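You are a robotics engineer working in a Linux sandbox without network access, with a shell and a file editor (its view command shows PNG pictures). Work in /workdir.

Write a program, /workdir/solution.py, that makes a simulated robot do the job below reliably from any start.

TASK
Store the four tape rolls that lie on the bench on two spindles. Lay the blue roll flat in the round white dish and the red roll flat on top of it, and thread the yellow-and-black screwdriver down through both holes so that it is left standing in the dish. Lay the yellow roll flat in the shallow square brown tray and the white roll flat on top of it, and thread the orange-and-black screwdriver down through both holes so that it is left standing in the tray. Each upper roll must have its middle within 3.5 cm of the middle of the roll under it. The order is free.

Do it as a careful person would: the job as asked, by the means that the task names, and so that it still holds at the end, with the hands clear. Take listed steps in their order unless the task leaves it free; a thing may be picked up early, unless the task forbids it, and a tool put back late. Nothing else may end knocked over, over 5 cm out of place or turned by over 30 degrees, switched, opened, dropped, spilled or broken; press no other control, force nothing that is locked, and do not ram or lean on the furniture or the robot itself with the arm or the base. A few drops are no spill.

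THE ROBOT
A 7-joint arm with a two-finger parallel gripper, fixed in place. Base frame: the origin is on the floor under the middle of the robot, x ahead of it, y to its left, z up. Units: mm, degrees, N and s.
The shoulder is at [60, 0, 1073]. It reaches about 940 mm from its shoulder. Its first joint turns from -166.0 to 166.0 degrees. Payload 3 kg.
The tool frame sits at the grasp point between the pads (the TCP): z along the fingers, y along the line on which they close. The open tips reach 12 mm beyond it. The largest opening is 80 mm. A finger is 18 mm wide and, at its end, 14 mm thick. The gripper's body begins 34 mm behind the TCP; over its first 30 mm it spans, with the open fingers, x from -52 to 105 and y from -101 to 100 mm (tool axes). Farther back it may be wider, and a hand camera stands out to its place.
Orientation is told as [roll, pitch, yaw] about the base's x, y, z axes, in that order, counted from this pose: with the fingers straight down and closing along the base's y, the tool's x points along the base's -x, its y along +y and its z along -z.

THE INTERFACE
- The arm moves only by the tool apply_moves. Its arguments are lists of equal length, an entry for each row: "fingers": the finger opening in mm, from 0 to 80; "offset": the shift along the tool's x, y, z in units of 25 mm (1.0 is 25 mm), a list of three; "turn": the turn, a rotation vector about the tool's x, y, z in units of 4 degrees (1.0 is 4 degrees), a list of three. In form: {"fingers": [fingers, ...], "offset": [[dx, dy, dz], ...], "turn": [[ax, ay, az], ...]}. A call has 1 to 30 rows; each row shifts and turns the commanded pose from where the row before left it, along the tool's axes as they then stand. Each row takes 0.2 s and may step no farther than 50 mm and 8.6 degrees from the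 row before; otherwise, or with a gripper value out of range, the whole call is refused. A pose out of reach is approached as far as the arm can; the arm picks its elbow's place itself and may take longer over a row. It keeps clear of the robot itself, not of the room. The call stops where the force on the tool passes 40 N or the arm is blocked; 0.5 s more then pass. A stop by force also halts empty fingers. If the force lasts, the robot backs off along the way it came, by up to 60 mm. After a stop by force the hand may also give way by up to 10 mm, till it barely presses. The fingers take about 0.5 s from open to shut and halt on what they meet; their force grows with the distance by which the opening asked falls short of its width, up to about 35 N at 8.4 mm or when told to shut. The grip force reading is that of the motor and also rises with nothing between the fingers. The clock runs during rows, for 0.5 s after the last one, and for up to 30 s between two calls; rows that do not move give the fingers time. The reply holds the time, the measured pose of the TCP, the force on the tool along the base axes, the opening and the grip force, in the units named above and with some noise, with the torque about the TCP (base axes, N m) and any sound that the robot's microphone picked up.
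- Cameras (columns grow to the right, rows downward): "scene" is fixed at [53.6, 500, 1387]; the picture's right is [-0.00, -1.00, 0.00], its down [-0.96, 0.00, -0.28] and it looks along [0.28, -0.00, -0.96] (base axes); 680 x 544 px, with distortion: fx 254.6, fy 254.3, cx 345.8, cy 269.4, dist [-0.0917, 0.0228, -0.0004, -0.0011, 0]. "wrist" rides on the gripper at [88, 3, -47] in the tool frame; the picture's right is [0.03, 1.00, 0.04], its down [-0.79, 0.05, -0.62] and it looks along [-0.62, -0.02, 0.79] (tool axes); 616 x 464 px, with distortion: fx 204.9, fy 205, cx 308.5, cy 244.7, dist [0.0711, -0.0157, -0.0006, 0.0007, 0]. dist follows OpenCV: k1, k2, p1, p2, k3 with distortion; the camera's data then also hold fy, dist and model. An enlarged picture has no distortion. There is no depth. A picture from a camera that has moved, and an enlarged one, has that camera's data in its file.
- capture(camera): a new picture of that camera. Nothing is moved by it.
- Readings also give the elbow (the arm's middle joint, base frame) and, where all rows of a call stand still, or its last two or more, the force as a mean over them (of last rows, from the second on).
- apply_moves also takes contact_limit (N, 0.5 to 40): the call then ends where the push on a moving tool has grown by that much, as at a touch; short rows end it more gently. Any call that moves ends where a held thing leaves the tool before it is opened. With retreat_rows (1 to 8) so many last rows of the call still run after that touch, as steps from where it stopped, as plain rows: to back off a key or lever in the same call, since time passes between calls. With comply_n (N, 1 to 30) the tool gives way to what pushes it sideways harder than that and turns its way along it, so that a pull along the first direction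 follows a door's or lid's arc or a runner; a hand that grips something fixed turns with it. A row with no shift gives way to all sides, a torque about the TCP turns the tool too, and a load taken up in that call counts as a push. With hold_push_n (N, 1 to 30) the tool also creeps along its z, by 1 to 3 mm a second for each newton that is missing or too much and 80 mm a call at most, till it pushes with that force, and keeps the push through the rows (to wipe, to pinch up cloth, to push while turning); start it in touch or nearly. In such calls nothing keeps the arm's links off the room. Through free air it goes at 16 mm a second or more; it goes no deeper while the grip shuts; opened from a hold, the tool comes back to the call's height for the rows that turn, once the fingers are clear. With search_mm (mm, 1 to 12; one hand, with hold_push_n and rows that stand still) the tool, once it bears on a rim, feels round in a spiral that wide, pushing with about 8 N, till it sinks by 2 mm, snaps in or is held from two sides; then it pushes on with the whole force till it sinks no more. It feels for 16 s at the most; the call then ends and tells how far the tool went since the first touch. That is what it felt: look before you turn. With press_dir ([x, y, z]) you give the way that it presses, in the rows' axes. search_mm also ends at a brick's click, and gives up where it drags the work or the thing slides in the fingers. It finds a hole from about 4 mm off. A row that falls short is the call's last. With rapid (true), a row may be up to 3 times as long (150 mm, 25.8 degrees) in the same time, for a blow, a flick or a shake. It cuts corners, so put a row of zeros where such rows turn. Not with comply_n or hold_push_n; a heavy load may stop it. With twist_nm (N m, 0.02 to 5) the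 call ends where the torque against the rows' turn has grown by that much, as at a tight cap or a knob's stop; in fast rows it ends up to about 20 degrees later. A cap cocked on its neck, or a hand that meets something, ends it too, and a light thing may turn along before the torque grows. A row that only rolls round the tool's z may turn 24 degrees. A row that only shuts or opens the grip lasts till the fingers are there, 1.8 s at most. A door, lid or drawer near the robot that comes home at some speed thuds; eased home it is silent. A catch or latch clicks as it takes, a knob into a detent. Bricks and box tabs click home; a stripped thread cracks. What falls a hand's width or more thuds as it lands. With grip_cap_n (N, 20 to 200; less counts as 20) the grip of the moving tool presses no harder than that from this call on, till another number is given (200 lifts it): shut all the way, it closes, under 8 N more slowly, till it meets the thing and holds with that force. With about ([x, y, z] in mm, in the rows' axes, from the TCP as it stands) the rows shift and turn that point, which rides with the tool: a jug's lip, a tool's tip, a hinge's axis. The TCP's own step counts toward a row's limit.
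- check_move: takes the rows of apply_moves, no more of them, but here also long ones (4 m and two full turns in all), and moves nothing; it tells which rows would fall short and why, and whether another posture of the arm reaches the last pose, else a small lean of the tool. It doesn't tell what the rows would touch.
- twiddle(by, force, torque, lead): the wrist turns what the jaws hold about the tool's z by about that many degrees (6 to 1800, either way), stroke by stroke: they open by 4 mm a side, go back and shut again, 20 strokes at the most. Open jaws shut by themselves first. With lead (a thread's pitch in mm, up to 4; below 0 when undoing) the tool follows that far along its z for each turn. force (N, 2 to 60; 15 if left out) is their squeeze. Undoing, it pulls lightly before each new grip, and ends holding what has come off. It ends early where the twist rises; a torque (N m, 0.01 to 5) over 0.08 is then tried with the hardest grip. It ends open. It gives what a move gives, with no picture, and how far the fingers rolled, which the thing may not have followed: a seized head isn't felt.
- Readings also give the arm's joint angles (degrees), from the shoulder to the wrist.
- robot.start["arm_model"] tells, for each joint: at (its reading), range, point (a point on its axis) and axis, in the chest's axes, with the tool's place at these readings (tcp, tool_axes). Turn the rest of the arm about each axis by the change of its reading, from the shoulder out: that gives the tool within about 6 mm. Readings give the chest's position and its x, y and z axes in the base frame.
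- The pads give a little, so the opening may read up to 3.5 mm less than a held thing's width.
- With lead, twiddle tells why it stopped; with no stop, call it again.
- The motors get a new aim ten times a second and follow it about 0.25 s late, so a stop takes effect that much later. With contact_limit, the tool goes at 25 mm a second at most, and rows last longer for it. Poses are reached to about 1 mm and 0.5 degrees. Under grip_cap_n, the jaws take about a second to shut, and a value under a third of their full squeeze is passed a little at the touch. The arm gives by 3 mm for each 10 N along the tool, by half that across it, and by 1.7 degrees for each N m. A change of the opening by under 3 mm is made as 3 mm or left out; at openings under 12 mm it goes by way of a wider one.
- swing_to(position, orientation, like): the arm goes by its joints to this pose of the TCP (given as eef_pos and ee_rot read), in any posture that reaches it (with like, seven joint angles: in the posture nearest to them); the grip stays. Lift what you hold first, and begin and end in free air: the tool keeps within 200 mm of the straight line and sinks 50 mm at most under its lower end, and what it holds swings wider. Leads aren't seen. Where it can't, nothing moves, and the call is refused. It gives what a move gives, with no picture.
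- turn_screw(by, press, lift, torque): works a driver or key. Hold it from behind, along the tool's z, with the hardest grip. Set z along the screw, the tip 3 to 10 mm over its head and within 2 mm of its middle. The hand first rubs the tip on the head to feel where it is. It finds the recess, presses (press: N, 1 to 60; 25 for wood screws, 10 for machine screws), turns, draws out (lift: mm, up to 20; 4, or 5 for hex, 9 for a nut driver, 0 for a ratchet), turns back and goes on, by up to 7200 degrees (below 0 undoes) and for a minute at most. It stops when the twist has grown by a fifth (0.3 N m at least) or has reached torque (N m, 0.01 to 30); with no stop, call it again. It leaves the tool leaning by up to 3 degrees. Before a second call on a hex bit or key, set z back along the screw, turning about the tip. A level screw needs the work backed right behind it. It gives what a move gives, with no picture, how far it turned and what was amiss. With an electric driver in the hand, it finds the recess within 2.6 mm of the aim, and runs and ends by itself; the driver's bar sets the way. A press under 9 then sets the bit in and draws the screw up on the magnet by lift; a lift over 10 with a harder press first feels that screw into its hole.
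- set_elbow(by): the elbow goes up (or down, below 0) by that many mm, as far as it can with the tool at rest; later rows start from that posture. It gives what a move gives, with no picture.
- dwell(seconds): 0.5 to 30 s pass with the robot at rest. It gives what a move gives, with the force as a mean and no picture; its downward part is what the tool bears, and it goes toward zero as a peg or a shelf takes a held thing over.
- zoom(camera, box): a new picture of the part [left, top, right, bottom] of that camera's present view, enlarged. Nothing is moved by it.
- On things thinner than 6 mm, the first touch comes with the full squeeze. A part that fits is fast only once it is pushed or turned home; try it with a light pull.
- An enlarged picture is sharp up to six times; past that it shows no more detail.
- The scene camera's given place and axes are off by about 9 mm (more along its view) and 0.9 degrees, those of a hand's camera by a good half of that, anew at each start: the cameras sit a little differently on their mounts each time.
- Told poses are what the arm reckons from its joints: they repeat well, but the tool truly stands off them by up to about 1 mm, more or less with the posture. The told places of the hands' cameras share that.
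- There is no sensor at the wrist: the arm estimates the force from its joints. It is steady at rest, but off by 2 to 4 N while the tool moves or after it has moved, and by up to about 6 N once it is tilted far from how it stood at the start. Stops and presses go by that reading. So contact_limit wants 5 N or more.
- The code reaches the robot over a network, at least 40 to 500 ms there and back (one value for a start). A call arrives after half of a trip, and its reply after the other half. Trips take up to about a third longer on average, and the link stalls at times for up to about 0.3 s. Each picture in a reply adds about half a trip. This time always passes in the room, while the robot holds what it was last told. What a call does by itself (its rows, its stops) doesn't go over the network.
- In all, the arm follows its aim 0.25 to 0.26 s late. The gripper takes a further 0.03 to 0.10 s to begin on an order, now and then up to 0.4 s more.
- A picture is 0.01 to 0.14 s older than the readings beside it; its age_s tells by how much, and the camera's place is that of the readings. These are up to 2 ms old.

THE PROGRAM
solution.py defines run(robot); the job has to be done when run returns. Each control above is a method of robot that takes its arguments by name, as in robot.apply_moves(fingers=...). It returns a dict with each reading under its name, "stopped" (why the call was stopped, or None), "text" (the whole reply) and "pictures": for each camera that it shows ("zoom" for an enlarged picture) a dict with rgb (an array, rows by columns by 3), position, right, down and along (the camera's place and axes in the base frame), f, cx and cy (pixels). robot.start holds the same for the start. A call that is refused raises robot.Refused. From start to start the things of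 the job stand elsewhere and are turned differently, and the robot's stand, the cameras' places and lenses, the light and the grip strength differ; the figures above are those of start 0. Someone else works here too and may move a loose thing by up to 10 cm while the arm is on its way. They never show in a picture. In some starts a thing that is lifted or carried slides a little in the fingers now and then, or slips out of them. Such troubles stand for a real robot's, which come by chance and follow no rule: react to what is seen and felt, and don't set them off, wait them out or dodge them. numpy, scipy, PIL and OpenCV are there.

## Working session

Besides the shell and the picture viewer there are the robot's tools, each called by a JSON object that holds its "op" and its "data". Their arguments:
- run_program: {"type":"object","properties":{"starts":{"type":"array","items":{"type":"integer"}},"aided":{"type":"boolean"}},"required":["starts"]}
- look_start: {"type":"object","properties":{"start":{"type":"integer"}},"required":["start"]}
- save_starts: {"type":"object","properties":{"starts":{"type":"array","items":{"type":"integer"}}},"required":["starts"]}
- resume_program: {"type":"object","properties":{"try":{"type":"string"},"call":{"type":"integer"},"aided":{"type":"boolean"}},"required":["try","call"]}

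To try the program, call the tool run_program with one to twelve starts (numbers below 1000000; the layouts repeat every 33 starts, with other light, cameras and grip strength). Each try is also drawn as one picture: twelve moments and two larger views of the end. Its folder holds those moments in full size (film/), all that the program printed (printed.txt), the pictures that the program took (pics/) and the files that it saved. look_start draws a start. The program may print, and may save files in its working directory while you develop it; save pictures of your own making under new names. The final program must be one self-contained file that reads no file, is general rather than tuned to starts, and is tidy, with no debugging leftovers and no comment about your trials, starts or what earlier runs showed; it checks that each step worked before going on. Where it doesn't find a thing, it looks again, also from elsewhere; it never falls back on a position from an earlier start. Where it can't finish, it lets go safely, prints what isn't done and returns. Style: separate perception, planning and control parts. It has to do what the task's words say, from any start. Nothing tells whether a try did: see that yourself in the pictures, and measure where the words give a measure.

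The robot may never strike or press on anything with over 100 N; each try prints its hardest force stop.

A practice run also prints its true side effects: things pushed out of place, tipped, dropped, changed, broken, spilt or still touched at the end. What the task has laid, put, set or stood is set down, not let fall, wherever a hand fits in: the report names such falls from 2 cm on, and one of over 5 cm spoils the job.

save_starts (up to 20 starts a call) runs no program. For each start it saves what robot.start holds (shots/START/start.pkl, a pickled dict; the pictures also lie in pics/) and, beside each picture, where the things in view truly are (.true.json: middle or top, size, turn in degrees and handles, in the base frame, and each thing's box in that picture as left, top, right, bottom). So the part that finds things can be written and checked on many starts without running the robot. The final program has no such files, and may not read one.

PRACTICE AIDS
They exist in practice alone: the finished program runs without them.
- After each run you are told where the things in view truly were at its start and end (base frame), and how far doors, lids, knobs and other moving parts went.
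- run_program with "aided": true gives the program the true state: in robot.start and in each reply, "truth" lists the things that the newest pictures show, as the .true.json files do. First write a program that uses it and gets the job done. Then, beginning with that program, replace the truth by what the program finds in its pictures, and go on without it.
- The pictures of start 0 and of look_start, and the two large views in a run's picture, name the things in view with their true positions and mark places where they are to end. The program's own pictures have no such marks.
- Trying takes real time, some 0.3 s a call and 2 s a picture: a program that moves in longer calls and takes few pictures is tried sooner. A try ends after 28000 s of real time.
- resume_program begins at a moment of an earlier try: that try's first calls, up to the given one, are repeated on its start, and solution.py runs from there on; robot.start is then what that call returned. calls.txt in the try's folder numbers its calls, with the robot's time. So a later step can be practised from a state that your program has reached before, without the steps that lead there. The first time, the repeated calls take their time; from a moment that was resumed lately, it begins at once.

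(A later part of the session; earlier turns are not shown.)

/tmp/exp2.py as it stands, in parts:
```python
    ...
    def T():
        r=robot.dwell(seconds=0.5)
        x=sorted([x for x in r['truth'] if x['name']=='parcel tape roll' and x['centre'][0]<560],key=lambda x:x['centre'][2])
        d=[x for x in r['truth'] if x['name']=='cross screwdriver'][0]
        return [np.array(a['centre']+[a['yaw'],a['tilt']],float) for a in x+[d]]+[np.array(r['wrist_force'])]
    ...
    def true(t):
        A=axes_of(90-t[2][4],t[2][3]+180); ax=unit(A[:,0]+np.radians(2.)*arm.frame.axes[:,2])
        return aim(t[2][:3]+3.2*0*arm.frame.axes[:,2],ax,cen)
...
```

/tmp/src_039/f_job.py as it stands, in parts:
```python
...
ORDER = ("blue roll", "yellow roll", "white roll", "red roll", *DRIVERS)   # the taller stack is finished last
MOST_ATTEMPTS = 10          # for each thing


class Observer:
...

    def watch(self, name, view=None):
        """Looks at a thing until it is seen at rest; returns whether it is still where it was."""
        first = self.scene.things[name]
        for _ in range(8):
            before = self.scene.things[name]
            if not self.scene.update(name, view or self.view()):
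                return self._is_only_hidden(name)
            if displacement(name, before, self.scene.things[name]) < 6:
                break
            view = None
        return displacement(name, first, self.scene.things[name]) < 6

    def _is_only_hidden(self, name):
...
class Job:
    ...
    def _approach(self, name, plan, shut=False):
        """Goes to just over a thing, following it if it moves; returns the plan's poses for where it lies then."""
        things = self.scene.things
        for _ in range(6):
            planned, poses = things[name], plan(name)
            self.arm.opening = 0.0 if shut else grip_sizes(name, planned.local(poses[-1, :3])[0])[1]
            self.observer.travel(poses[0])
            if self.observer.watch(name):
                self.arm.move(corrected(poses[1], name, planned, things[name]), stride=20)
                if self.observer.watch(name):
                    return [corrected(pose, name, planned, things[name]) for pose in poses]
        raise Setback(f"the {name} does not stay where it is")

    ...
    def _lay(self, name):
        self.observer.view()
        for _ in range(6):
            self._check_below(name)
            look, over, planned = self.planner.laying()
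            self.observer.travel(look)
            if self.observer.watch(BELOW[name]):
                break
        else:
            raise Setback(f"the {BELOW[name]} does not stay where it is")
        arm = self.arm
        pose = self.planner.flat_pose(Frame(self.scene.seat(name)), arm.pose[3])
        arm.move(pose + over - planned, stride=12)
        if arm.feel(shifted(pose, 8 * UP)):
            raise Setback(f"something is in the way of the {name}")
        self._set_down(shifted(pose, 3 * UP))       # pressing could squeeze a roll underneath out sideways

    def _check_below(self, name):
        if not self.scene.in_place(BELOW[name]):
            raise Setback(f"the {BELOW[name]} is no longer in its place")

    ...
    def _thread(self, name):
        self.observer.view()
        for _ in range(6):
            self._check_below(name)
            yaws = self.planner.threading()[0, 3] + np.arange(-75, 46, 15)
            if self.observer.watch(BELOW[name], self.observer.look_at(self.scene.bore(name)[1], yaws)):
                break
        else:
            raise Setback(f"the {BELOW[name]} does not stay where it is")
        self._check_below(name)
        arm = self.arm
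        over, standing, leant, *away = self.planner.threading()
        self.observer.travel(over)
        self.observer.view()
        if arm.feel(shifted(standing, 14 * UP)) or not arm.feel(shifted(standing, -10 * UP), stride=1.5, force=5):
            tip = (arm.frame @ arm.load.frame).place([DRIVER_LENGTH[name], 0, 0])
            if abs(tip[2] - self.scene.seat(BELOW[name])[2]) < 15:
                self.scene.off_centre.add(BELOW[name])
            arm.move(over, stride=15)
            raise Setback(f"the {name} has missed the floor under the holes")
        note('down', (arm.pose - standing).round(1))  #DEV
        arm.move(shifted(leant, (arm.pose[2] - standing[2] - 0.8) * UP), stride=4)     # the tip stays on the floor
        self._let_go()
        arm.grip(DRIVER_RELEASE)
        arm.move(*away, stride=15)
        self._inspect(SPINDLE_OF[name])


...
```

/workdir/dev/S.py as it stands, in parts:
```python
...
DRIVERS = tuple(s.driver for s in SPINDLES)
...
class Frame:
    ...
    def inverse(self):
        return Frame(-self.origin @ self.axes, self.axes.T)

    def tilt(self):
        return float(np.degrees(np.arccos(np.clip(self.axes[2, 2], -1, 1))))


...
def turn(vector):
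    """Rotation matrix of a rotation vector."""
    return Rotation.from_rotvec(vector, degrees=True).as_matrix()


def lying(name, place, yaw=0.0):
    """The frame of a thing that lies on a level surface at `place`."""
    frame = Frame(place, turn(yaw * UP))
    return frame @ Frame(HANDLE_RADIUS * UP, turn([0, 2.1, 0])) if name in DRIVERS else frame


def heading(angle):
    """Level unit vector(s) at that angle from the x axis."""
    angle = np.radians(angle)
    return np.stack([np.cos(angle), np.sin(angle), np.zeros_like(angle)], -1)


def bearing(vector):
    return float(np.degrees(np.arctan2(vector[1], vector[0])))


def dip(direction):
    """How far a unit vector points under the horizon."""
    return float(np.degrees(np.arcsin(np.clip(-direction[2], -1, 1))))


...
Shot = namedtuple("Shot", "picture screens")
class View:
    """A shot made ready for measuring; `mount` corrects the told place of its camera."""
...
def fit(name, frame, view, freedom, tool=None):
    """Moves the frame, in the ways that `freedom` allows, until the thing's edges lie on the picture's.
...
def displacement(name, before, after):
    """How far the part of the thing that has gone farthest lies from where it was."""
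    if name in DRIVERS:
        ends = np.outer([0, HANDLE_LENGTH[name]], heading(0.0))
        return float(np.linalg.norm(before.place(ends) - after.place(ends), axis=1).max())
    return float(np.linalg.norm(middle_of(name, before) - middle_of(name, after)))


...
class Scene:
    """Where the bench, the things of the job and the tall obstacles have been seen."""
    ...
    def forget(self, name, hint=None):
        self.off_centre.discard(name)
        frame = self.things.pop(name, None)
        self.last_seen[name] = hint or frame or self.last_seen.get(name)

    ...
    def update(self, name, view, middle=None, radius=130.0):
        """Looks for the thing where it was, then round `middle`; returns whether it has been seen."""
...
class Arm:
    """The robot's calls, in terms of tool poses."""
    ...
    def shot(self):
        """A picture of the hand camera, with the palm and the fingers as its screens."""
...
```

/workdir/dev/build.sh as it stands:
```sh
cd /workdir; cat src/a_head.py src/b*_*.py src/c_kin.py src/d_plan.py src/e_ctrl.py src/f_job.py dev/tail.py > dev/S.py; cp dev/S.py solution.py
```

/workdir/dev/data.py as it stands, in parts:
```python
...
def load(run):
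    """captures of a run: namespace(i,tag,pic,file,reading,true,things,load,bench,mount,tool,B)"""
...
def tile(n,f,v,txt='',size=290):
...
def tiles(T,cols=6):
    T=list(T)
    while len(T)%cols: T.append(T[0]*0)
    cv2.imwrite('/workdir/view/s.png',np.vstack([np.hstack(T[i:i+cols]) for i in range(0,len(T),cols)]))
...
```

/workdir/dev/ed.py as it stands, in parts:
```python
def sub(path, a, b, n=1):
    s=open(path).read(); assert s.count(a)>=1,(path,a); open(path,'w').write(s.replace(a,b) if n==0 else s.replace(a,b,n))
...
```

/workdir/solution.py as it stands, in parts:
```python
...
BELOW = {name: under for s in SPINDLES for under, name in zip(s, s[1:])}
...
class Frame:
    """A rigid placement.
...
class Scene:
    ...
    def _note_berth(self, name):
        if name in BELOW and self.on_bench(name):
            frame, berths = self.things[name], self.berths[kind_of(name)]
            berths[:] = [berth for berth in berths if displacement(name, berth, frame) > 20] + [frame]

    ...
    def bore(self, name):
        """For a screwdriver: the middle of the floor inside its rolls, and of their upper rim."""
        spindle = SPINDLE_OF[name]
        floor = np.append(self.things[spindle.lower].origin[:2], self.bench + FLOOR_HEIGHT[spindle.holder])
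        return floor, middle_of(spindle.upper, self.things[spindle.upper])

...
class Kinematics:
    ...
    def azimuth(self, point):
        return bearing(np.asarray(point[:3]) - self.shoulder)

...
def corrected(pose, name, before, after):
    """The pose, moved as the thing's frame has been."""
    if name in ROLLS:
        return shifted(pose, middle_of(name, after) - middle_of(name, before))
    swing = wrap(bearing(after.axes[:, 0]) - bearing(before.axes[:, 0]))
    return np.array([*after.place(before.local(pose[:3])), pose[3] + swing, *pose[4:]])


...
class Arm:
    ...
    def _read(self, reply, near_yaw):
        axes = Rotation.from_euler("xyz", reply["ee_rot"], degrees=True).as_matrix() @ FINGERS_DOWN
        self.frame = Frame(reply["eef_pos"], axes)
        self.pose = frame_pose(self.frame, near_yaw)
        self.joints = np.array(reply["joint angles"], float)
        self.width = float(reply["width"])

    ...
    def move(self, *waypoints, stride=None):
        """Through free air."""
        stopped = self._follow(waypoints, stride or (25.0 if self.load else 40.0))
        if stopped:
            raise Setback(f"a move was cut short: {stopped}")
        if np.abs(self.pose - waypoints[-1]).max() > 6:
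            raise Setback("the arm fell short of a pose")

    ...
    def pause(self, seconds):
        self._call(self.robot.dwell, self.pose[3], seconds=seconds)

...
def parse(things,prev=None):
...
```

View /workdir/view/s.png

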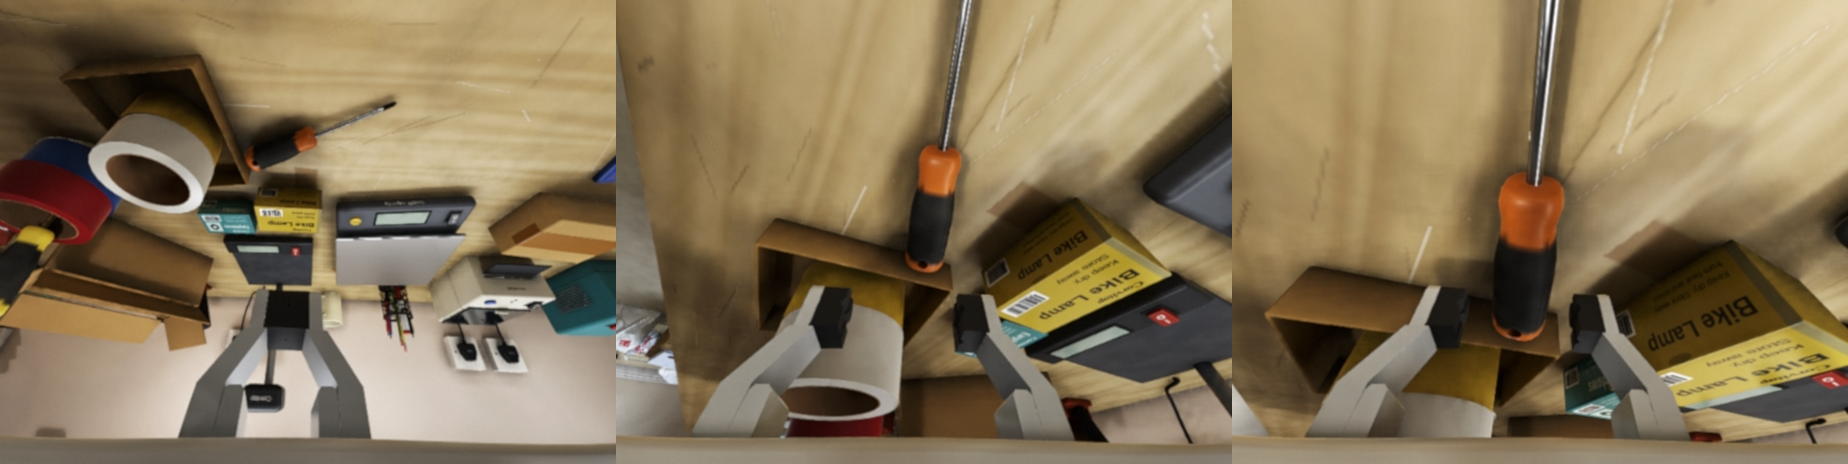

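```bash
cd /workdir && cat > dev/raw.py <<'E'
"""views of a run without log (final build); calibration and tool->camera from a dev run of the same start"""
import json,types,cv2,numpy as np,S,data
def opener(run,devrun):
    E=data.load('/workdir/runs/'+devrun); e=E[-1]; v=data.view(e); rel=v.told.inverse()@e.tool
    def view(k,width=45.):
        f='/workdir/runs/%s/pics/%03d_wrist'%(run,k); pic=json.load(open(f+'.json')); pic['rgb']=cv2.imread(f+'.png')[...,::-1].copy()
        a=S.Arm.__new__(S.Arm); a.robot=types.SimpleNamespace(capture=lambda camera:{'pictures':{'wrist':pic}}); a.width=width
        a.frame=S.View(S.Shot(pic,[]),e.mount).told@rel
        return S.View(a.shot(),e.mount)
    sc=S.Scene([0,0,0],e.bench); sc.things=dict(e.things); sc.mount=e.mount; sc.front=e.front
    return view,sc
E
cat > /tmp/t1.py <<'E'
import raw,S,sys,data,numpy as np
view,sc=raw.opener('040_start230','041_start230'); n=S.DRIVERS[1]; S.OUT=sys.stdout
t=S.lying(n,[*(np.array([309,636,0])-102*S.heading(161.))[:2],811],161.); print('bench',sc.bench,'true',t.origin.round(1))
sc.forget(n,t); T=[]
for k in (203,205,207,208,211,212,214):
    v=view(k,0. if k==203 else 45.); b=sc.things.get(n); sc.update(n,v); f=sc.things[n]
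    print(k,f.origin.round(1),round(S.bearing(f.axes[:,0])),round(S.dip(f.axes[:,0]),1),round(f.tilt()),b and round(S.displacement(n,b,f),1))
    if k in(205,207,211): T+=[data.tile(n,f,v,str(k)),data.tile(n,t,v,'true')]
data.tiles(T)
E
sh dev/build.sh; dev/py /tmp/t1.py
```

```text
bench 812.3442402432291 true [405.4 602.8 827. ]
 seen orange screwdriver 0.53 1.00 [404. 604. 828.] 
203 [404.5 604.  828.3] 163 2.1 2 None
 again orange screwdriver 0.6 0.93 4.2 best 0.60 0.93
 seen orange screwdriver 0.60 0.93 [408. 603. 828.] 
205 [408.4 603.  828.3] 162 2.1 2 4.0
 again orange screwdriver 0.05 0.86 7.7 best 0.64 0.86
 seen orange screwdriver 0.64 0.86 [401. 605. 828.] 
207 [401.  605.1 828.3] 162 2.1 2 7.7
 again orange screwdriver 0.05 0.86 0.1 best 0.63 0.86
 seen orange screwdriver 0.63 0.86 [401. 605. 828.] 
208 [400.8 605.2 828.3] 162 2.1 2 0.2
 again orange screwdriver 0.61 0.93 8.0 best 0.61 0.93
 seen orange screwdriver 0.61 0.93 [408. 603. 828.] 
211 [408.4 602.6 828.3] 162 2.1 2 8.0
 again orange screwdriver 0.61 0.93 0.5 best 0.61 0.93
 seen orange screwdriver 0.61 0.93 [409. 603. 828.] 
212 [408.8 602.8 828.3] 162 2.1 2 0.4
 again orange screwdriver 0.62 0.91 0.3 best 0.62 0.91
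 seen orange screwdriver 0.62 0.91 [408. 603. 828.] 
214 [408.5 602.8 828.3] 162 2.1 2 0.3
```

View /workdir/view/s.png

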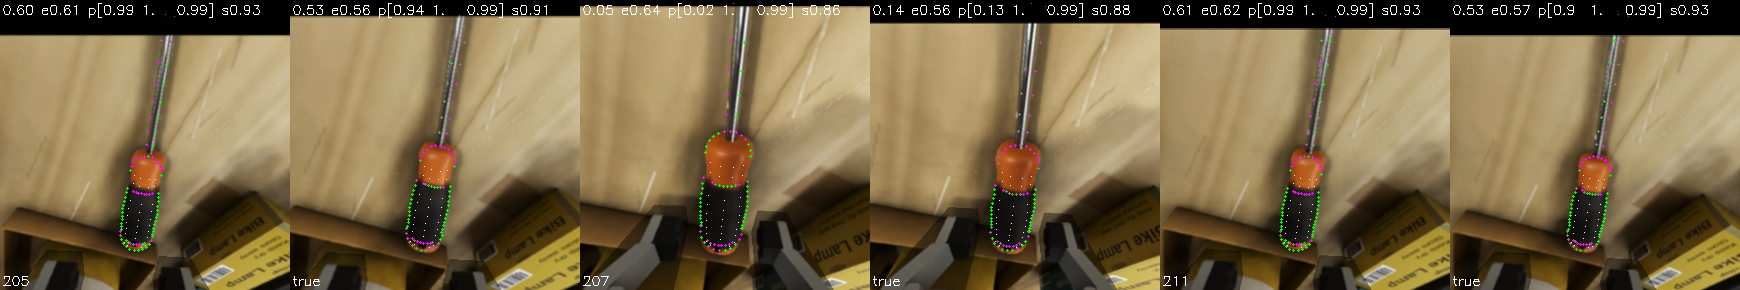

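```bash
cd /workdir; python3 - <<'E'
import sys; sys.path.insert(0,'dev')
from ed import *
p='src/f_job.py'
sub(p,"MOST_ATTEMPTS = 10          # for each thing\n","MOST_ATTEMPTS = 10          # for each thing\nTOLERANCES = (6, 10, 14, 18, 18, 18)    # at each new approach, how far off a thing may be seen before it is planned anew\n")
sub(p,"def watch(self, name, view=None):","def watch(self, name, view=None, tolerance=6):")
sub(p,"        return displacement(name, first, self.scene.things[name]) < 6\n","        return displacement(name, first, self.scene.things[name]) < tolerance\n")
sub(p,"""        for _ in range(6):
            planned, poses""","""        for tolerance in TOLERANCES:
            planned, poses""")
sub(p,"""            if self.observer.watch(name):
                self.arm.move(corrected(poses[1], name, planned, things[name]), stride=20)
                if self.observer.watch(name):""","""            if self.observer.watch(name, tolerance=tolerance):
                self.arm.move(corrected(poses[1], name, planned, things[name]), stride=20)
                if self.observer.watch(name, tolerance=tolerance):""")
sub(p,"""        for _ in range(6):
            self._check_below(name)""","""        for tolerance in TOLERANCES:
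            self._check_below(name)""",0)
sub(p,"            if self.observer.watch(BELOW[name]):","            if self.observer.watch(BELOW[name], tolerance=tolerance):")
sub(p,"self.scene.bore(name)[1], yaws)):","self.scene.bore(name)[1], yaws), tolerance):")
sub(p,"TOLERANCES = (6, 10, 14, 18, 18, 18)    # at each new approach, how far off a thing may be seen before it is planned anew","TOLERANCES = (6, 10, 14, 18, 18, 18)    # approach by approach: how far off a thing may be seen without a new plan")
E
cat > dev/resume.sh <<'E'
# dev/resume.sh DEVRUN 'python statements on job' : solution.py for resume_program with the beliefs of that dev run's end
cd /workdir; sh dev/build.sh; dev/py - "$1" "$2" <<'P' >> solution.py
import sys,pickle,base64,numpy as np,data,S
run='runs/'+sys.argv[1]; L=pickle.load(open(run+'/log.pkl','rb')); E=data.load(run); first=[e for e in E if e.front][0]
st=[kw['state'] for n,kw,r in L if n=='capture'][-1]
blob=dict(start=L[0][2],state=st,tall=np.load(run+'/tall.npy'),first={k:(v.origin,v.axes) for k,v in first.things.items()})
print('''
import base64
BLOB=pickle.loads(base64.b64decode(%r))
def spy_init(job,robot):
    now=robot.start; robot.start=BLOB['start']; real_init(job,robot); robot.job=job; robot.log[0]=('start',{},dict(BLOB['start']))
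    robot.t=dict(parse(BLOB['start']['truth'])); robot.B=robot.t['dish']['foot_top_z'][0]
    job.arm._read(now,job.planner.kinematics.azimuth(np.array(now['eef_pos']))+45); job.arm.opening=job.arm.width if job.arm.width>36 else 0.
    sc,st=job.scene,BLOB['state']; sc.bench=st['bench']; sc.mount=Frame(*st['mount']); sc.front=Frame(*st['front']); sc.tall=cKDTree(BLOB['tall'])
    sc.things={k:Frame(*v) for k,v in BLOB['first'].items()}
    for k in sc.things: sc._note_berth(k); sc.last_seen[k]=sc.things[k]
    sc.things={k:Frame(*v) for k,v in st['things'].items()}
    job.observer.survey=lambda:job.arm.pause(.5)
    %s
'''%(base64.b64encode(pickle.dumps(blob)).decode(),sys.argv[2]))
P
E
sh dev/resume.sh 041_start230 'sc.forget(DRIVERS[1],job.arm.frame)'; python3 -m py_compile solution.py
```

```text
(no output)
```

{"op": "resume_program", "data": {"try": "040_start230", "call": 169, "aided": true}}

```text
start 230: the program ran to its end; ended at 449 s after 53 calls; force stops 0; side effects: none; picture: runs/049_start230/film.png
truly, at the start (base frame, mm): parcel tape roll middle [591.0, 280.0, 835.0], turned -114.0 degrees; trinket dish middle [595.0, 467.0, 823.0], turned 119.0 degrees; parcel tape roll middle [793.0, 155.0, 835.0], turned 180.0 degrees; flat screwdriver middle [188.0, 704.0, 826.0], turned -149.0 degrees; trinket dish top [595.0, 467.0, 819.0], turned 119.0 degrees; parcel tape roll middle [285.0, 576.0, 835.0], turned -89.0 degrees; brown tray top [446.0, 521.0, 814.0], turned -124.0 degrees; parcel tape roll middle [744.0, 374.0, 835.0], turned -85.0 degrees; cross screwdriver middle [119.0, 789.0, 826.0], turned -119.0 degrees; tray middle [446.0, 521.0, 826.0], turned -124.0 degrees; order carton right flap middle [828.0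, 463.0, 965.0], turned to 129.0 degrees (shut 0.0, open 170.0); order carton front flap middle [713.0, 623.0, 958.0], turned to 148.7 degrees (shut 0.0, open 170.0)
truly, at the end (base frame, mm): parcel tape roll middle [594.0, 465.0, 859.0], turned 22.0 degrees; trinket dish middle [596.0, 467.0, 823.0], turned 119.0 degrees; parcel tape roll middle [591.0, 462.0, 907.0], turned -72.0 degrees; flat screwdriver middle [610.0, 469.0, 926.0], turned -165.0 degrees; parcel tape roll middle [447.0, 522.0, 839.0], turned -74.0 degrees; brown tray top [447.0, 521.0, 814.0], turned -124.0 degrees; parcel tape roll middle [450.0, 521.0, 887.0], turned -83.0 degrees; cross screwdriver middle [483.0, 501.0, 916.0], turned 149.0 degrees
truly, parts that move: order carton right flap turns from 0 (shut) to 170 (open) degrees: 129 at the start, 129 to 129 on the way, 129 at the end; order carton front flap turns from 0 (shut) to 170 (open) degrees: 148.7 at the start, 148.7 to 148.7 on the way, 148.7 at the end; postal scale tare button slides from 0 (shut) to 3 (open) mm: -0 at the start, -0 to -0 on the way, -0 at the end; postal scale power switch turns from -10 (shut) to 10 (open) degrees: -10 at the start, -10 to -10 on the way, -10 at the end; barcode scanner power switch turns from -10 (shut) to 10 (open) degrees: -10 at the start, -10 to -10 on the way, -10 at the end; order carton back flap turns from 0 (shut) to 170 (open) degrees: 145.1 at the start, 145.1 to 145.1 on the way, 145.1 at the end; order carton left flap turns from 0 (shut) to 170 (open) degrees: 122.3 at the start, 122.3 to 122.3 on the way, 122.3 at the end
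Setback: the orange screwdriver has slid in the fingers.
Both spindles are complete.
```

```bash
cd /workdir && grep -v again $(ls -d runs/* | tail -1)/dev.txt | cut -c1-150
```

```text
1 STEP orange screwdriver 1
1  plan get a view cost 18 ok 36/36 [ 312.  543. 1074.   38.    0.  -15.] cpu 1
1  plan travel cost 19 ok 77/81 [ 263.  467. 1074.  150.   -0.   59.] cpu 1
4  seen orange screwdriver 0.56 1.00 [404. 604. 828.] err [-1.1  0.1 -0.1] tip [-3.3 -2.5 15.1]
4  plan grip the orange screwdriver cost 537 ok 2/30 [369. 616. 830. 162.   4.   6.] cpu 3
4  plan travel cost 16 ok 70/81 [ 312.  542. 1074.   38.    0.  -15.] cpu 3
6  seen orange screwdriver 0.67 1.00 [405. 604. 828.] err [ 0.2 -0.  -0.1] tip [-1.4 -1.2 15.1]
8  seen orange screwdriver 0.75 1.00 [407. 603. 828.] err [ 2.1 -0.8 -0.1] tip [ 0.6 -1.4 15.1]
12  butt orange screwdriver 0.68 -1.2
12  plan thread the orange screwdriver cost 117 ok 153/476 [ 445.  522. 1077.  160.   -0.   87.] cpu 5
12  plan get a view cost 28 ok 72/108 [ 277.  639. 1043.  145.    0.   50.] cpu 5
12  plan travel cost 17 ok 77/81 [364. 624. 924. 161.   4.   6.] cpu 5
14  butt orange screwdriver 0.63 -1.3
14  seen white roll 0.97 1.00 [447. 523. 864.] err [ 0.3 -0.1  0.8] tilt 0.0/0
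14  plan thread the orange screwdriver cost 105 ok 145/476 [ 448.  521. 1077.  150.   -0.   87.] cpu 7
14  plan travel cost 35 ok 76/81 [ 277.  639. 1042.  145.   -0.   50.] cpu 7
16  butt orange screwdriver 0.24 -5.5
16 SLIP the orange screwdriver has slid in the fingers
16 STEP orange screwdriver 2
16  plan put the orange screwdriver aside cost 129 ok 1/9 [247. 738. 830. 212.   4.   6.] cpu 7
16  plan travel cost 19 ok 65/81 [ 455.  519. 1111.  150.   -0.   90.] cpu 7
20 stopped _put_aside/_set_down/feel/_call stopped in row 13: the force on the tool changed by as much as was asked; the commanded po
21 down [ 0.2  0.1  2.2 -0.1  0.  -0.2]
24  seen orange screwdriver 0.75 1.00 [274. 753. 828.] err [ 0.1  0.7 -0.1] tip [-0.7 -0.3 15. ]
25  seen orange screwdriver 0.73 1.00 [274. 753. 828.] err [ 0.2  0.7 -0.1] tip [-0.5 -0.5 15. ]
25  plan grip the orange screwdriver cost 97 ok 18/30 [242. 734. 829. 211.   0.   2.] cpu 8
27  seen orange screwdriver 0.74 1.00 [274. 754. 828.] err [ 0.7  0.9 -0.1] tip [ 0.3 -0.9 15. ]
29  seen orange screwdriver 0.77 1.00 [274. 753. 828.] err [ 0.4  0.8 -0.1] tip [-0.6  0.1 15. ]
33  butt orange screwdriver 0.53 0.0
33  plan thread the orange screwdriver cost 100 ok 155/476 [ 451.  525. 1077.  210.    0.   82.] cpu 10
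33  plan get a view cost 38 ok 95/108 [ 271.  625. 1043.  150.    0.   50.] cpu 10
33  plan travel cost 24 ok 70/81 [240. 732. 924. 211.   0.   2.] cpu 10
35  butt orange screwdriver 0.57 0.4
35  seen white roll 0.97 1.00 [447. 523. 864.] err [0.4 0.  0.8] tilt 0.0/0
35  plan thread the orange screwdriver cost 88 ok 148/476 [ 449.  520. 1077.  150.    0.   83.] cpu 12
35  plan travel cost 43 ok 79/81 [ 270.  624. 1042.  150.   -0.   50.] cpu 12
37  butt orange screwdriver 0.54 0.3
39 stopped _thread/feel/_call stopped in row 13: the force on the tool changed by as much as was asked; the commanded po
40 down [ 0.8 -0.   0.7 -0.2  0.1  0.2]
44  plan get a view cost 20 ok 72/108 [ 446.  462. 1122.   48.    0.  -15.] cpu 12
44  plan travel cost 29 ok 53/81 [ 306.  328. 1122.  150.   -0.   82.] cpu 12
47  seen white roll 0.96 0.76 [451. 521. 864.] err [ 0.6 -0.2  0.8] tilt 0.0/0
47  seen orange screwdriver 0.76 1.00 [ 488.  498. 1019.] err [ 0.  -1.2  1. ] tip [-14.3   0.1   1.8]
47  plan get a view cost 0 ok 83/108 [ 445.  461. 1121.   46.    0.  -15.] cpu 14
49  seen white roll 0.96 0.76 [451. 521. 864.] err [ 0.5 -0.1  0.8] tilt 0.0/0
49  seen orange screwdriver 0.75 1.00 [ 488.  497. 1019.] err [ 0.5 -1.2  0.8] tip [-14.4   3.7   1.8]
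49  plan get a view cost 19 ok 49/108 [ 628.  420. 1133.  158.    0.  -15.] cpu 16
51  seen red roll 0.53 1.00 [593. 462. 884.] err [1.8 0.2 1.3] tilt 0.0/0
51  seen yellow screwdriver 0.68 1.00 [ 628.  475. 1031.] err [-1.9  1.6  0.4] tip [ 4.2  7.7 -0.9]
52  seen yellow screwdriver 0.68 1.00 [ 628.  474. 1032.] err [-1.3  0.2  0.9] tip [ 8.4  3.4 -0.9]
52  plan survey the bench cost 0 ok 12/12 [ 461.  345. 1213.   37.    0.   -3.] cpu 18
53 END {'dish': ([596.0, 467.0, 823.0], 0), 'sy': ([610.0, 469.0, 926.0], 78), 'tray': ([447.0, 521.0, 814.0], None), 'so': ([483.0, 501.0, 916.0], 92
```

```bash
cd /workdir && sh dev/resume.sh 041_start230 'sc.forget(DRIVERS[1],job.arm.frame); g=job.planner.driver_grip
    def dg(n):
        if level_distance(sc.things[n].origin,[405,603])<12: raise OutOfReach("forced")
        return g(n)
    job.planner.driver_grip=dg'; python3 -m py_compile solution.py
```

```text
(no output)
```

{"op": "resume_program", "data": {"try": "040_start230", "call": 169, "aided": true}}

```text
start 230: the program ran to its end; ended at 440 s after 55 calls; force stops 0; side effects: none; picture: runs/050_start230/film.png
truly, at the start (base frame, mm): parcel tape roll middle [591.0, 280.0, 835.0], turned -114.0 degrees; trinket dish middle [595.0, 467.0, 823.0], turned 119.0 degrees; parcel tape roll middle [793.0, 155.0, 835.0], turned 180.0 degrees; flat screwdriver middle [188.0, 704.0, 826.0], turned -149.0 degrees; trinket dish top [595.0, 467.0, 819.0], turned 119.0 degrees; parcel tape roll middle [285.0, 576.0, 835.0], turned -89.0 degrees; brown tray top [446.0, 521.0, 814.0], turned -124.0 degrees; parcel tape roll middle [744.0, 374.0, 835.0], turned -85.0 degrees; cross screwdriver middle [119.0, 789.0, 826.0], turned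 -119.0 degrees; tray middle [446.0, 521.0, 826.0], turned -124.0 degrees; order carton right flap middle [828.0, 463.0, 965.0], turned to 129.0 degrees (shut 0.0, open 170.0); order carton front flap middle [713.0, 623.0, 958.0], turned to 148.7 degrees (shut 0.0, open 170.0)
truly, at the end (base frame, mm): parcel tape roll middle [594.0, 465.0, 859.0], turned 22.0 degrees; trinket dish middle [596.0, 467.0, 823.0], turned 119.0 degrees; parcel tape roll middle [591.0, 462.0, 907.0], turned -72.0 degrees; flat screwdriver middle [610.0, 469.0, 926.0], turned -165.0 degrees; parcel tape roll middle [447.0, 522.0, 839.0], turned -74.0 degrees; brown tray top [447.0, 521.0, 814.0], turned -124.0 degrees; parcel tape roll middle [449.0, 520.0, 887.0], turned -85.0 degrees; cross screwdriver middle [479.0, 495.0, 916.0], turned 147.0 degrees
truly, parts that move: order carton right flap turns from 0 (shut) to 170 (open) degrees: 129 at the start, 129 to 129 on the way, 129 at the end; order carton front flap turns from 0 (shut) to 170 (open) degrees: 148.7 at the start, 148.7 to 148.7 on the way, 148.7 at the end; postal scale tare button slides from 0 (shut) to 3 (open) mm: -0 at the start, -0 to -0 on the way, -0 at the end; barcode scanner power switch turns from -10 (shut) to 10 (open) degrees: -10 at the start, -10 to -10 on the way, -10 at the end; postal scale power switch turns from -10 (shut) to 10 (open) degrees: -10 at the start, -10 to -10 on the way, -10 at the end
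Both spindles are complete.
```

```bash
cd /workdir && grep -v 'again\|travel\|get a view' $(ls -d runs/* | tail -1)/dev.txt | cut -c1-130 | head -40; sh dev/resume.sh 041_start228 'pass'
```

```text
1 STEP orange screwdriver 1
4  seen orange screwdriver 0.62 1.00 [404. 604. 828.] err [-1.1 -0.3 -0.1] tip [-3.6 -3.9 15.1]
4  plan reach the orange screwdriver cost 65 ok 270/520 [347. 622. 826. -17.   0.  -2.] cpu 3
6  seen orange screwdriver 0.61 0.93 [408. 603. 828.] err [ 2.5 -1.  -0.1] tip [ 0.2 -4.1 15.1]
8  seen orange screwdriver 0.62 0.88 [401. 605. 828.] err [-4.6  0.8 -0.1] tip [-6.8 -1.9 15.1]
9  seen orange screwdriver 0.64 0.88 [401. 605. 828.] err [-4.5  0.8 -0.1] tip [-6.6 -1.7 15.1]
9  plan reach the orange screwdriver cost 63 ok 276/520 [344. 623. 826. -18.   0.  -2.] cpu 5
11  seen orange screwdriver 0.60 0.93 [408. 603. 828.] err [ 2.4 -1.1 -0.1] tip [ 0.1 -4.2 15.1]
12  seen orange screwdriver 0.61 0.93 [408. 603. 828.] err [ 2.4 -0.9 -0.1] tip [ 0.  -4.2 15.1]
14  seen orange screwdriver 0.66 0.88 [401. 605. 828.] err [-4.4  0.9 -0.1] tip [-6.6 -1.9 15.1]
15  seen orange screwdriver 0.54 0.88 [401. 605. 828.] err [-4.4  1.  -0.1] tip [-6.6 -1.8 15.1]
17  plan shift the orange screwdriver cost 104 ok 81/117 [301. 583. 832.  28.   0.  -2.] cpu 7
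19 stopped _pick_up_driver/_fetch/_set_down/feel/_call stopped in row 6: the force on the tool changed by as much as was asked; th
20 down [ 0.4  0.1  1.9  0.  -0.   0.1]
23  seen orange screwdriver 0.68 0.93 [362. 612. 830.] err [ 2.4  0.7 -2.5] tip [ 3.5 -1.1 -3.9]
24  seen orange screwdriver 0.68 0.93 [363. 612. 830.] err [ 2.6  0.8 -2.5] tip [ 3.6 -0.9 -3.9]
24  plan grip the orange screwdriver cost 216 ok 18/30 [330. 596. 827. 206.   0.   4.] cpu 8
26  seen orange screwdriver 0.75 1.00 [360. 612. 828.] err [ 0.2  0.4 -0.2] tip [-0.3 -1.5 15.2]
27  seen orange screwdriver 0.75 1.00 [361. 612. 828.] err [ 0.2  0.4 -0.2] tip [-0.4 -1.4 15.2]
27  plan grip the orange screwdriver cost 147 ok 18/30 [327. 595. 829. 206.   0.   6.] cpu 8
29  seen orange screwdriver 0.72 1.00 [361. 611. 828.] err [ 0.2  0.  -0.2] tip [-0.4 -1.5 15.2]
31  seen orange screwdriver 0.76 1.00 [361. 611. 828.] err [ 0.4  0.2 -0.2] tip [-0.5 -0.8 15.2]
35  butt orange screwdriver 0.64 -0.0
35  plan thread the orange screwdriver cost 118 ok 147/476 [ 445.  521. 1076.  200.   -0.   87.] cpu 10
37  butt orange screwdriver 0.67 0.3
37  seen white roll 0.97 1.00 [447. 523. 864.] err [ 0.5 -0.3  0.8] tilt 0.0/0
37  plan thread the orange screwdriver cost 108 ok 143/476 [ 447.  521. 1076.  140.   -0.   87.] cpu 12
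39  butt orange screwdriver 0.64 0.4
41 stopped _thread/feel/_call stopped in row 13: the force on the tool changed by as much as was asked; the commanded po
42 down [ 1.1 -0.3  0.4 -0.1 -0.   0.3]
49  seen white roll 0.96 0.75 [449. 519. 864.] err [ 0.3 -0.5  0.8] tilt 0.0/0
49  seen orange screwdriver 0.79 1.00 [ 486.  490. 1018.] err [ 0.2 -1.8  0.5] tip [-13.7   4.6   1.8]
51  seen white roll 0.97 0.78 [449. 520. 864.] err [-0.  -0.4  0.8] tilt 0.0/0
51  seen orange screwdriver 0.77 1.00 [ 487.  492. 1018.] err [ 0.7 -0.9  0.1] tip [-17.9   1.7   1.8]
53  seen red roll 0.50 1.00 [592. 462. 884.] err [1.2 0.5 1.3] tilt 0.0/0
53  seen yellow screwdriver 0.74 1.00 [ 628.  475. 1032.] err [-1.3  0.4  0.8] tip [ 8.3  1.3 -0.9]
54  seen yellow screwdriver 0.76 1.00 [ 628.  475. 1032.] err [-1.3  0.4  0.8] tip [ 8.3  1.3 -0.9]
54  plan survey the bench cost 0 ok 12/12 [ 461.  345. 1213.   37.    0.   -3.] cpu 19
55 END {'dish': ([596.0, 467.0, 823.0], 0), 'sy': ([610.0, 469.0, 926.0], 78), 'tray': ([447.0, 521.0, 814.0], None), 'so': ([479.
```

{"op": "resume_program", "data": {"try": "040_start228", "call": 154, "aided": true}}

```text
start 228: the program ran to its end; ended at 521 s after 97 calls; force stops 0; side effects: tape x19 doesn't lie flat; picture: runs/051_start228/film.png
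truly, at the start (base frame, mm): parcel tape roll middle [605.0, 266.0, 836.0], turned -39.0 degrees; trinket dish middle [670.0, 399.0, 824.0], turned 44.0 degrees; parcel tape roll middle [760.0, 151.0, 836.0], turned 100.0 degrees; flat screwdriver middle [372.0, 679.0, 827.0], turned -46.0 degrees; trinket dish top [670.0, 399.0, 820.0], turned 44.0 degrees; parcel tape roll middle [307.0, 563.0, 836.0], turned 122.0 degrees; brown tray top [456.0, 488.0, 815.0], turned -143.0 degrees; parcel tape roll middle [793.0, 347.0, 836.0], turned -150.0 degrees; cross screwdriver middle [204.0, 745.0, 827.0], turned -127.0 degrees; tray middle [456.0, 488.0, 827.0], turned -143.0 degrees; earphones box middle [607.0, 576.0, 829.0], turned -71.0 degrees; order carton front flap middle [762.0, 454.0, 949.0], turned to 163.6 degrees (shut 0.0, open 170.0)
truly, at the end (base frame, mm): parcel tape roll middle [667.0, 402.0, 860.0], turned 34.0 degrees; trinket dish middle [667.0, 400.0, 824.0], turned 42.0 degrees; parcel tape roll middle [668.0, 402.0, 908.0], turned 45.0 degrees; flat screwdriver middle [646.0, 398.0, 925.0], turned -7.0 degrees; parcel tape roll middle [450.0, 501.0, 840.0], turned 162.0 degrees; brown tray top [456.0, 489.0, 815.0], turned -143.0 degrees; parcel tape roll middle [514.0, 473.0, 879.0], turned -37.0 degrees; cross screwdriver middle [496.0, 486.0, 877.0], turned 162.0 degrees; order carton front flap middle [762.0, 454.0, 949.0], turned to 163.6 degrees (shut 0.0, open 170.0)
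truly, parts that move: order carton front flap turns from 0 (shut) to 170 (open) degrees: 163.6 at the start, 163.6 to 163.6 on the way, 163.6 at the end; order carton left flap turns from 0 (shut) to 170 (open) degrees: 138.1 at the start, 138.1 to 138.1 on the way, 138.1 at the end; postal scale tare button slides from 0 (shut) to 3 (open) mm: -0 at the start, -0 to -0 on the way, -0 at the end; barcode scanner power switch turns from -10 (shut) to 10 (open) degrees: -10 at the start, -10 to -10 on the way, -10 at the end; order carton right flap turns from 0 (shut) to 170 (open) degrees: 155.3 at the start, 155.3 to 155.3 on the way, 155.3 at the end; order carton back flap turns from 0 (shut) to 170 (open) degrees: 154.8 at the start, 154.8 to 154.8 on the way, 154.8 at the end
Setback: the fingers have missed the orange screwdriver.
Setback: there is no clear way to grip the white roll.
Setback: there is no clear way to grip the white roll.
Setback: there is no clear way to grip the white roll.
Setback: there is no clear way to grip the white roll.
Setback: there is no clear way to grip the white roll.
Setback: there is no clear way to grip the white roll.
Setback: there is no clear way to grip the white roll.
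Setback: there is no clear way to grip the white roll.
Setback: there is no clear way to grip the white roll.
Not in place: white roll, orange screwdriver.
```

```bash
cd /workdir && grep -v 'again\|travel\|get a view' $(ls -d runs/* | tail -1)/dev.txt | cut -c1-140 | head -60
```

```text
4  seen white roll NONE
6  seen white roll NONE
8  seen white roll NONE
10  seen white roll NONE
10  plan survey the bench cost 43 ok 12/12 [ 426.  316. 1213.   36.    0.   -3.] cpu 3
12  seen white roll NONE
12  plan survey the bench cost 15 ok 12/12 [ 121.  525. 1213.   79.    0.   -3.] cpu 4
14  seen white roll NONE
14  plan survey the bench cost 0 ok 12/12 [ 562.  167. 1213.   14.    0.   -3.] cpu 4
16  seen white roll 0.47 1.00 [668. 401. 883.] err [154.8 -71.5  27.5] tilt 0.0/19
18  seen red roll 0.61 1.00 [668. 402. 883.] err [-0.4 -0.1 -0.5] tilt 0.0/0
18  seen yellow screwdriver 0.82 0.96 [ 620.  405. 1026.] err [-1.9  3.5 -2.8] tip [ 5.1  3.8 -1.1]
19  seen yellow screwdriver 0.84 0.94 [ 619.  405. 1025.] err [-2.3  4.1 -3.5] tip [ 7.5  5.4 -1.1]
19 STEP white roll 1
19  plan straighten the arm cost 0 ok 14/15 [ 549.  240. 1043.   26.    0.    0.] cpu 8
21 untwist [ 72.3   1.7 -46.5 121.5   1.3  57.3  -0.7] [ 549.  240. 1043.   26.   -0.    0.]
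22 untwisted [ 57.3   1.4 -31.3 121.5   0.7  57.3  -0.2] [ 549.  240. 1042.   26.   -0.   -0.]
22  plan reach the orange screwdriver cost 70 ok 141/520 [484. 451. 953. 135.  -0.  74.] cpu 8
24  seen orange screwdriver NONE
27  seen orange screwdriver NONE
29  seen orange screwdriver NONE
31  seen orange screwdriver NONE
31  plan survey the bench cost 36 ok 12/12 [ 463.  343. 1213.   36.    0.   -3.] cpu 11
33  seen orange screwdriver 0.43 1.00 [581. 458. 925.] err [-2.1 -1.8  1.3] tip [-3.1 -7.4  0.2]
33  plan reach the orange screwdriver cost 82 ok 275/520 [529. 472. 897. -15.   0. -28.] cpu 13
35  seen orange screwdriver NONE
37  seen orange screwdriver NONE
39  seen orange screwdriver 0.43 1.00 [579. 455. 928.] err [-2.2 -3.6  2.5] tip [ 1.9 -3.2 -4.4]
39  plan reach the orange screwdriver cost 83 ok 289/520 [530. 471. 898. -18.   0. -30.] cpu 15
41  seen orange screwdriver NONE
43  seen orange screwdriver NONE
45  seen orange screwdriver NONE
47  seen orange screwdriver 0.45 1.00 [580. 457. 925.] err [-1.7 -2.   0.8] tip [-0.2 -0.7 -1.2]
47  plan reach the orange screwdriver cost 91 ok 282/520 [530. 473. 897. -18.   0. -28.] cpu 18
49  seen orange screwdriver NONE
51  seen orange screwdriver NONE
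52 stopped _clear_away/_pick_up/_seize/feel/_call stopped in row 5: the force on the tool changed by as much as was asked; the commanded pos
53 SETBACK the fingers have missed the orange screwdriver [479. 475. 975. -18.  -0. -28.]
54 STEP white roll 2
54  plan straighten the arm cost 29 ok 13/15 [400. 387. 983.  49.   0.   0.] cpu 19
56 untwist [115.3   2.  -66.8 131.4   2.7  47.9  -2.1] [400. 386. 984.  49.   0.   0.]
57 untwisted [ 81.5   0.9 -32.8 131.5   0.8  47.9  -0.8] [399. 386. 984.  49.   0.   0.]
57  plan grip the white roll cost inf ok 0/230 [624. 401. 917. -90.   0.   0.] cpu 19
57 SETBACK there is no clear way to grip the white roll [399. 386. 984.  49.   0.   0.]
58 STEP white roll 3
58  plan straighten the arm cost 5 ok 15/15 [ 514.  301. 1043.   34.    0.    0.] cpu 19
60 untwist [ 71.1   1.4 -37.6 121.4   0.9  57.6  -0.5] [ 513.  301. 1043.   34.   -0.    0.]
61 untwisted [ 48.1   1.1 -14.5 121.4   0.1  57.6   0. ] [ 513.  301. 1043.   34.   -0.    0.]
61  plan grip the white roll cost inf ok 0/230 [624. 401. 917. -90.   0.   0.] cpu 20
61 SETBACK there is no clear way to grip the white roll [ 513.  301. 1043.   34.   -0.    0.]
62 STEP white roll 4
62  plan straighten the arm cost 0 ok 15/15 [ 514.  302. 1043.   34.    0.    0.] cpu 20
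64 untwist [ 47.3   1.3 -13.7 121.3   0.2  57.6   0. ] [ 514.  302. 1043.   34.   -0.    0.]
65 untwisted [ 47.3   1.3 -13.7 121.2   0.2  57.6   0. ] [ 514.  302. 1043.   34.   -0.    0.]
65  plan grip the white roll cost inf ok 0/230 [624. 401. 917. -90.   0.   0.] cpu 20
65 SETBACK there is no clear way to grip the white roll [ 514.  302. 1043.   34.   -0.    0.]
66 STEP white roll 5
66  plan straighten the arm cost 0 ok 15/15 [ 513.  302. 1043.   34.    0.    0.] cpu 20
68 untwist [ 46.4   1.3 -12.8 121.2   0.2  57.7   0. ] [ 514.  302. 1043.   34.   -0.    0.]
69 untwisted [ 46.4   1.3 -12.8 121.2   0.2  57.7   0. ] [ 514.  302. 1043.   34.   -0.    0.]
```

```bash
cd /workdir; cat > /tmp/t2.py <<'E'
import S,sys,data,numpy as np
E=data.load('/workdir/runs/051_start228'); T=[];U=[]
ax=S.turn(19*S.heading(-22.+90)); w=S.Frame(np.array([513.5,473,879.5])-24*ax[:,2],ax)
for e in E:
    if e.i in(4,6,8,12,35,41):
        v=data.view(e); f=S.fit('white roll',w,v,S.ANY_MOTION); T.append(data.tile('white roll',f,v,'%d %.0f'%(e.i,f.tilt())))
        d=data.true(e,S.DRIVERS[1]); U.append(data.tile(S.DRIVERS[1],S.fit(S.DRIVERS[1],d,v,S.SLIDE_AND_SPIN),v))
data.tiles(T+U)
E
dev/py /tmp/t2.py
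```

```text
(no output)
```

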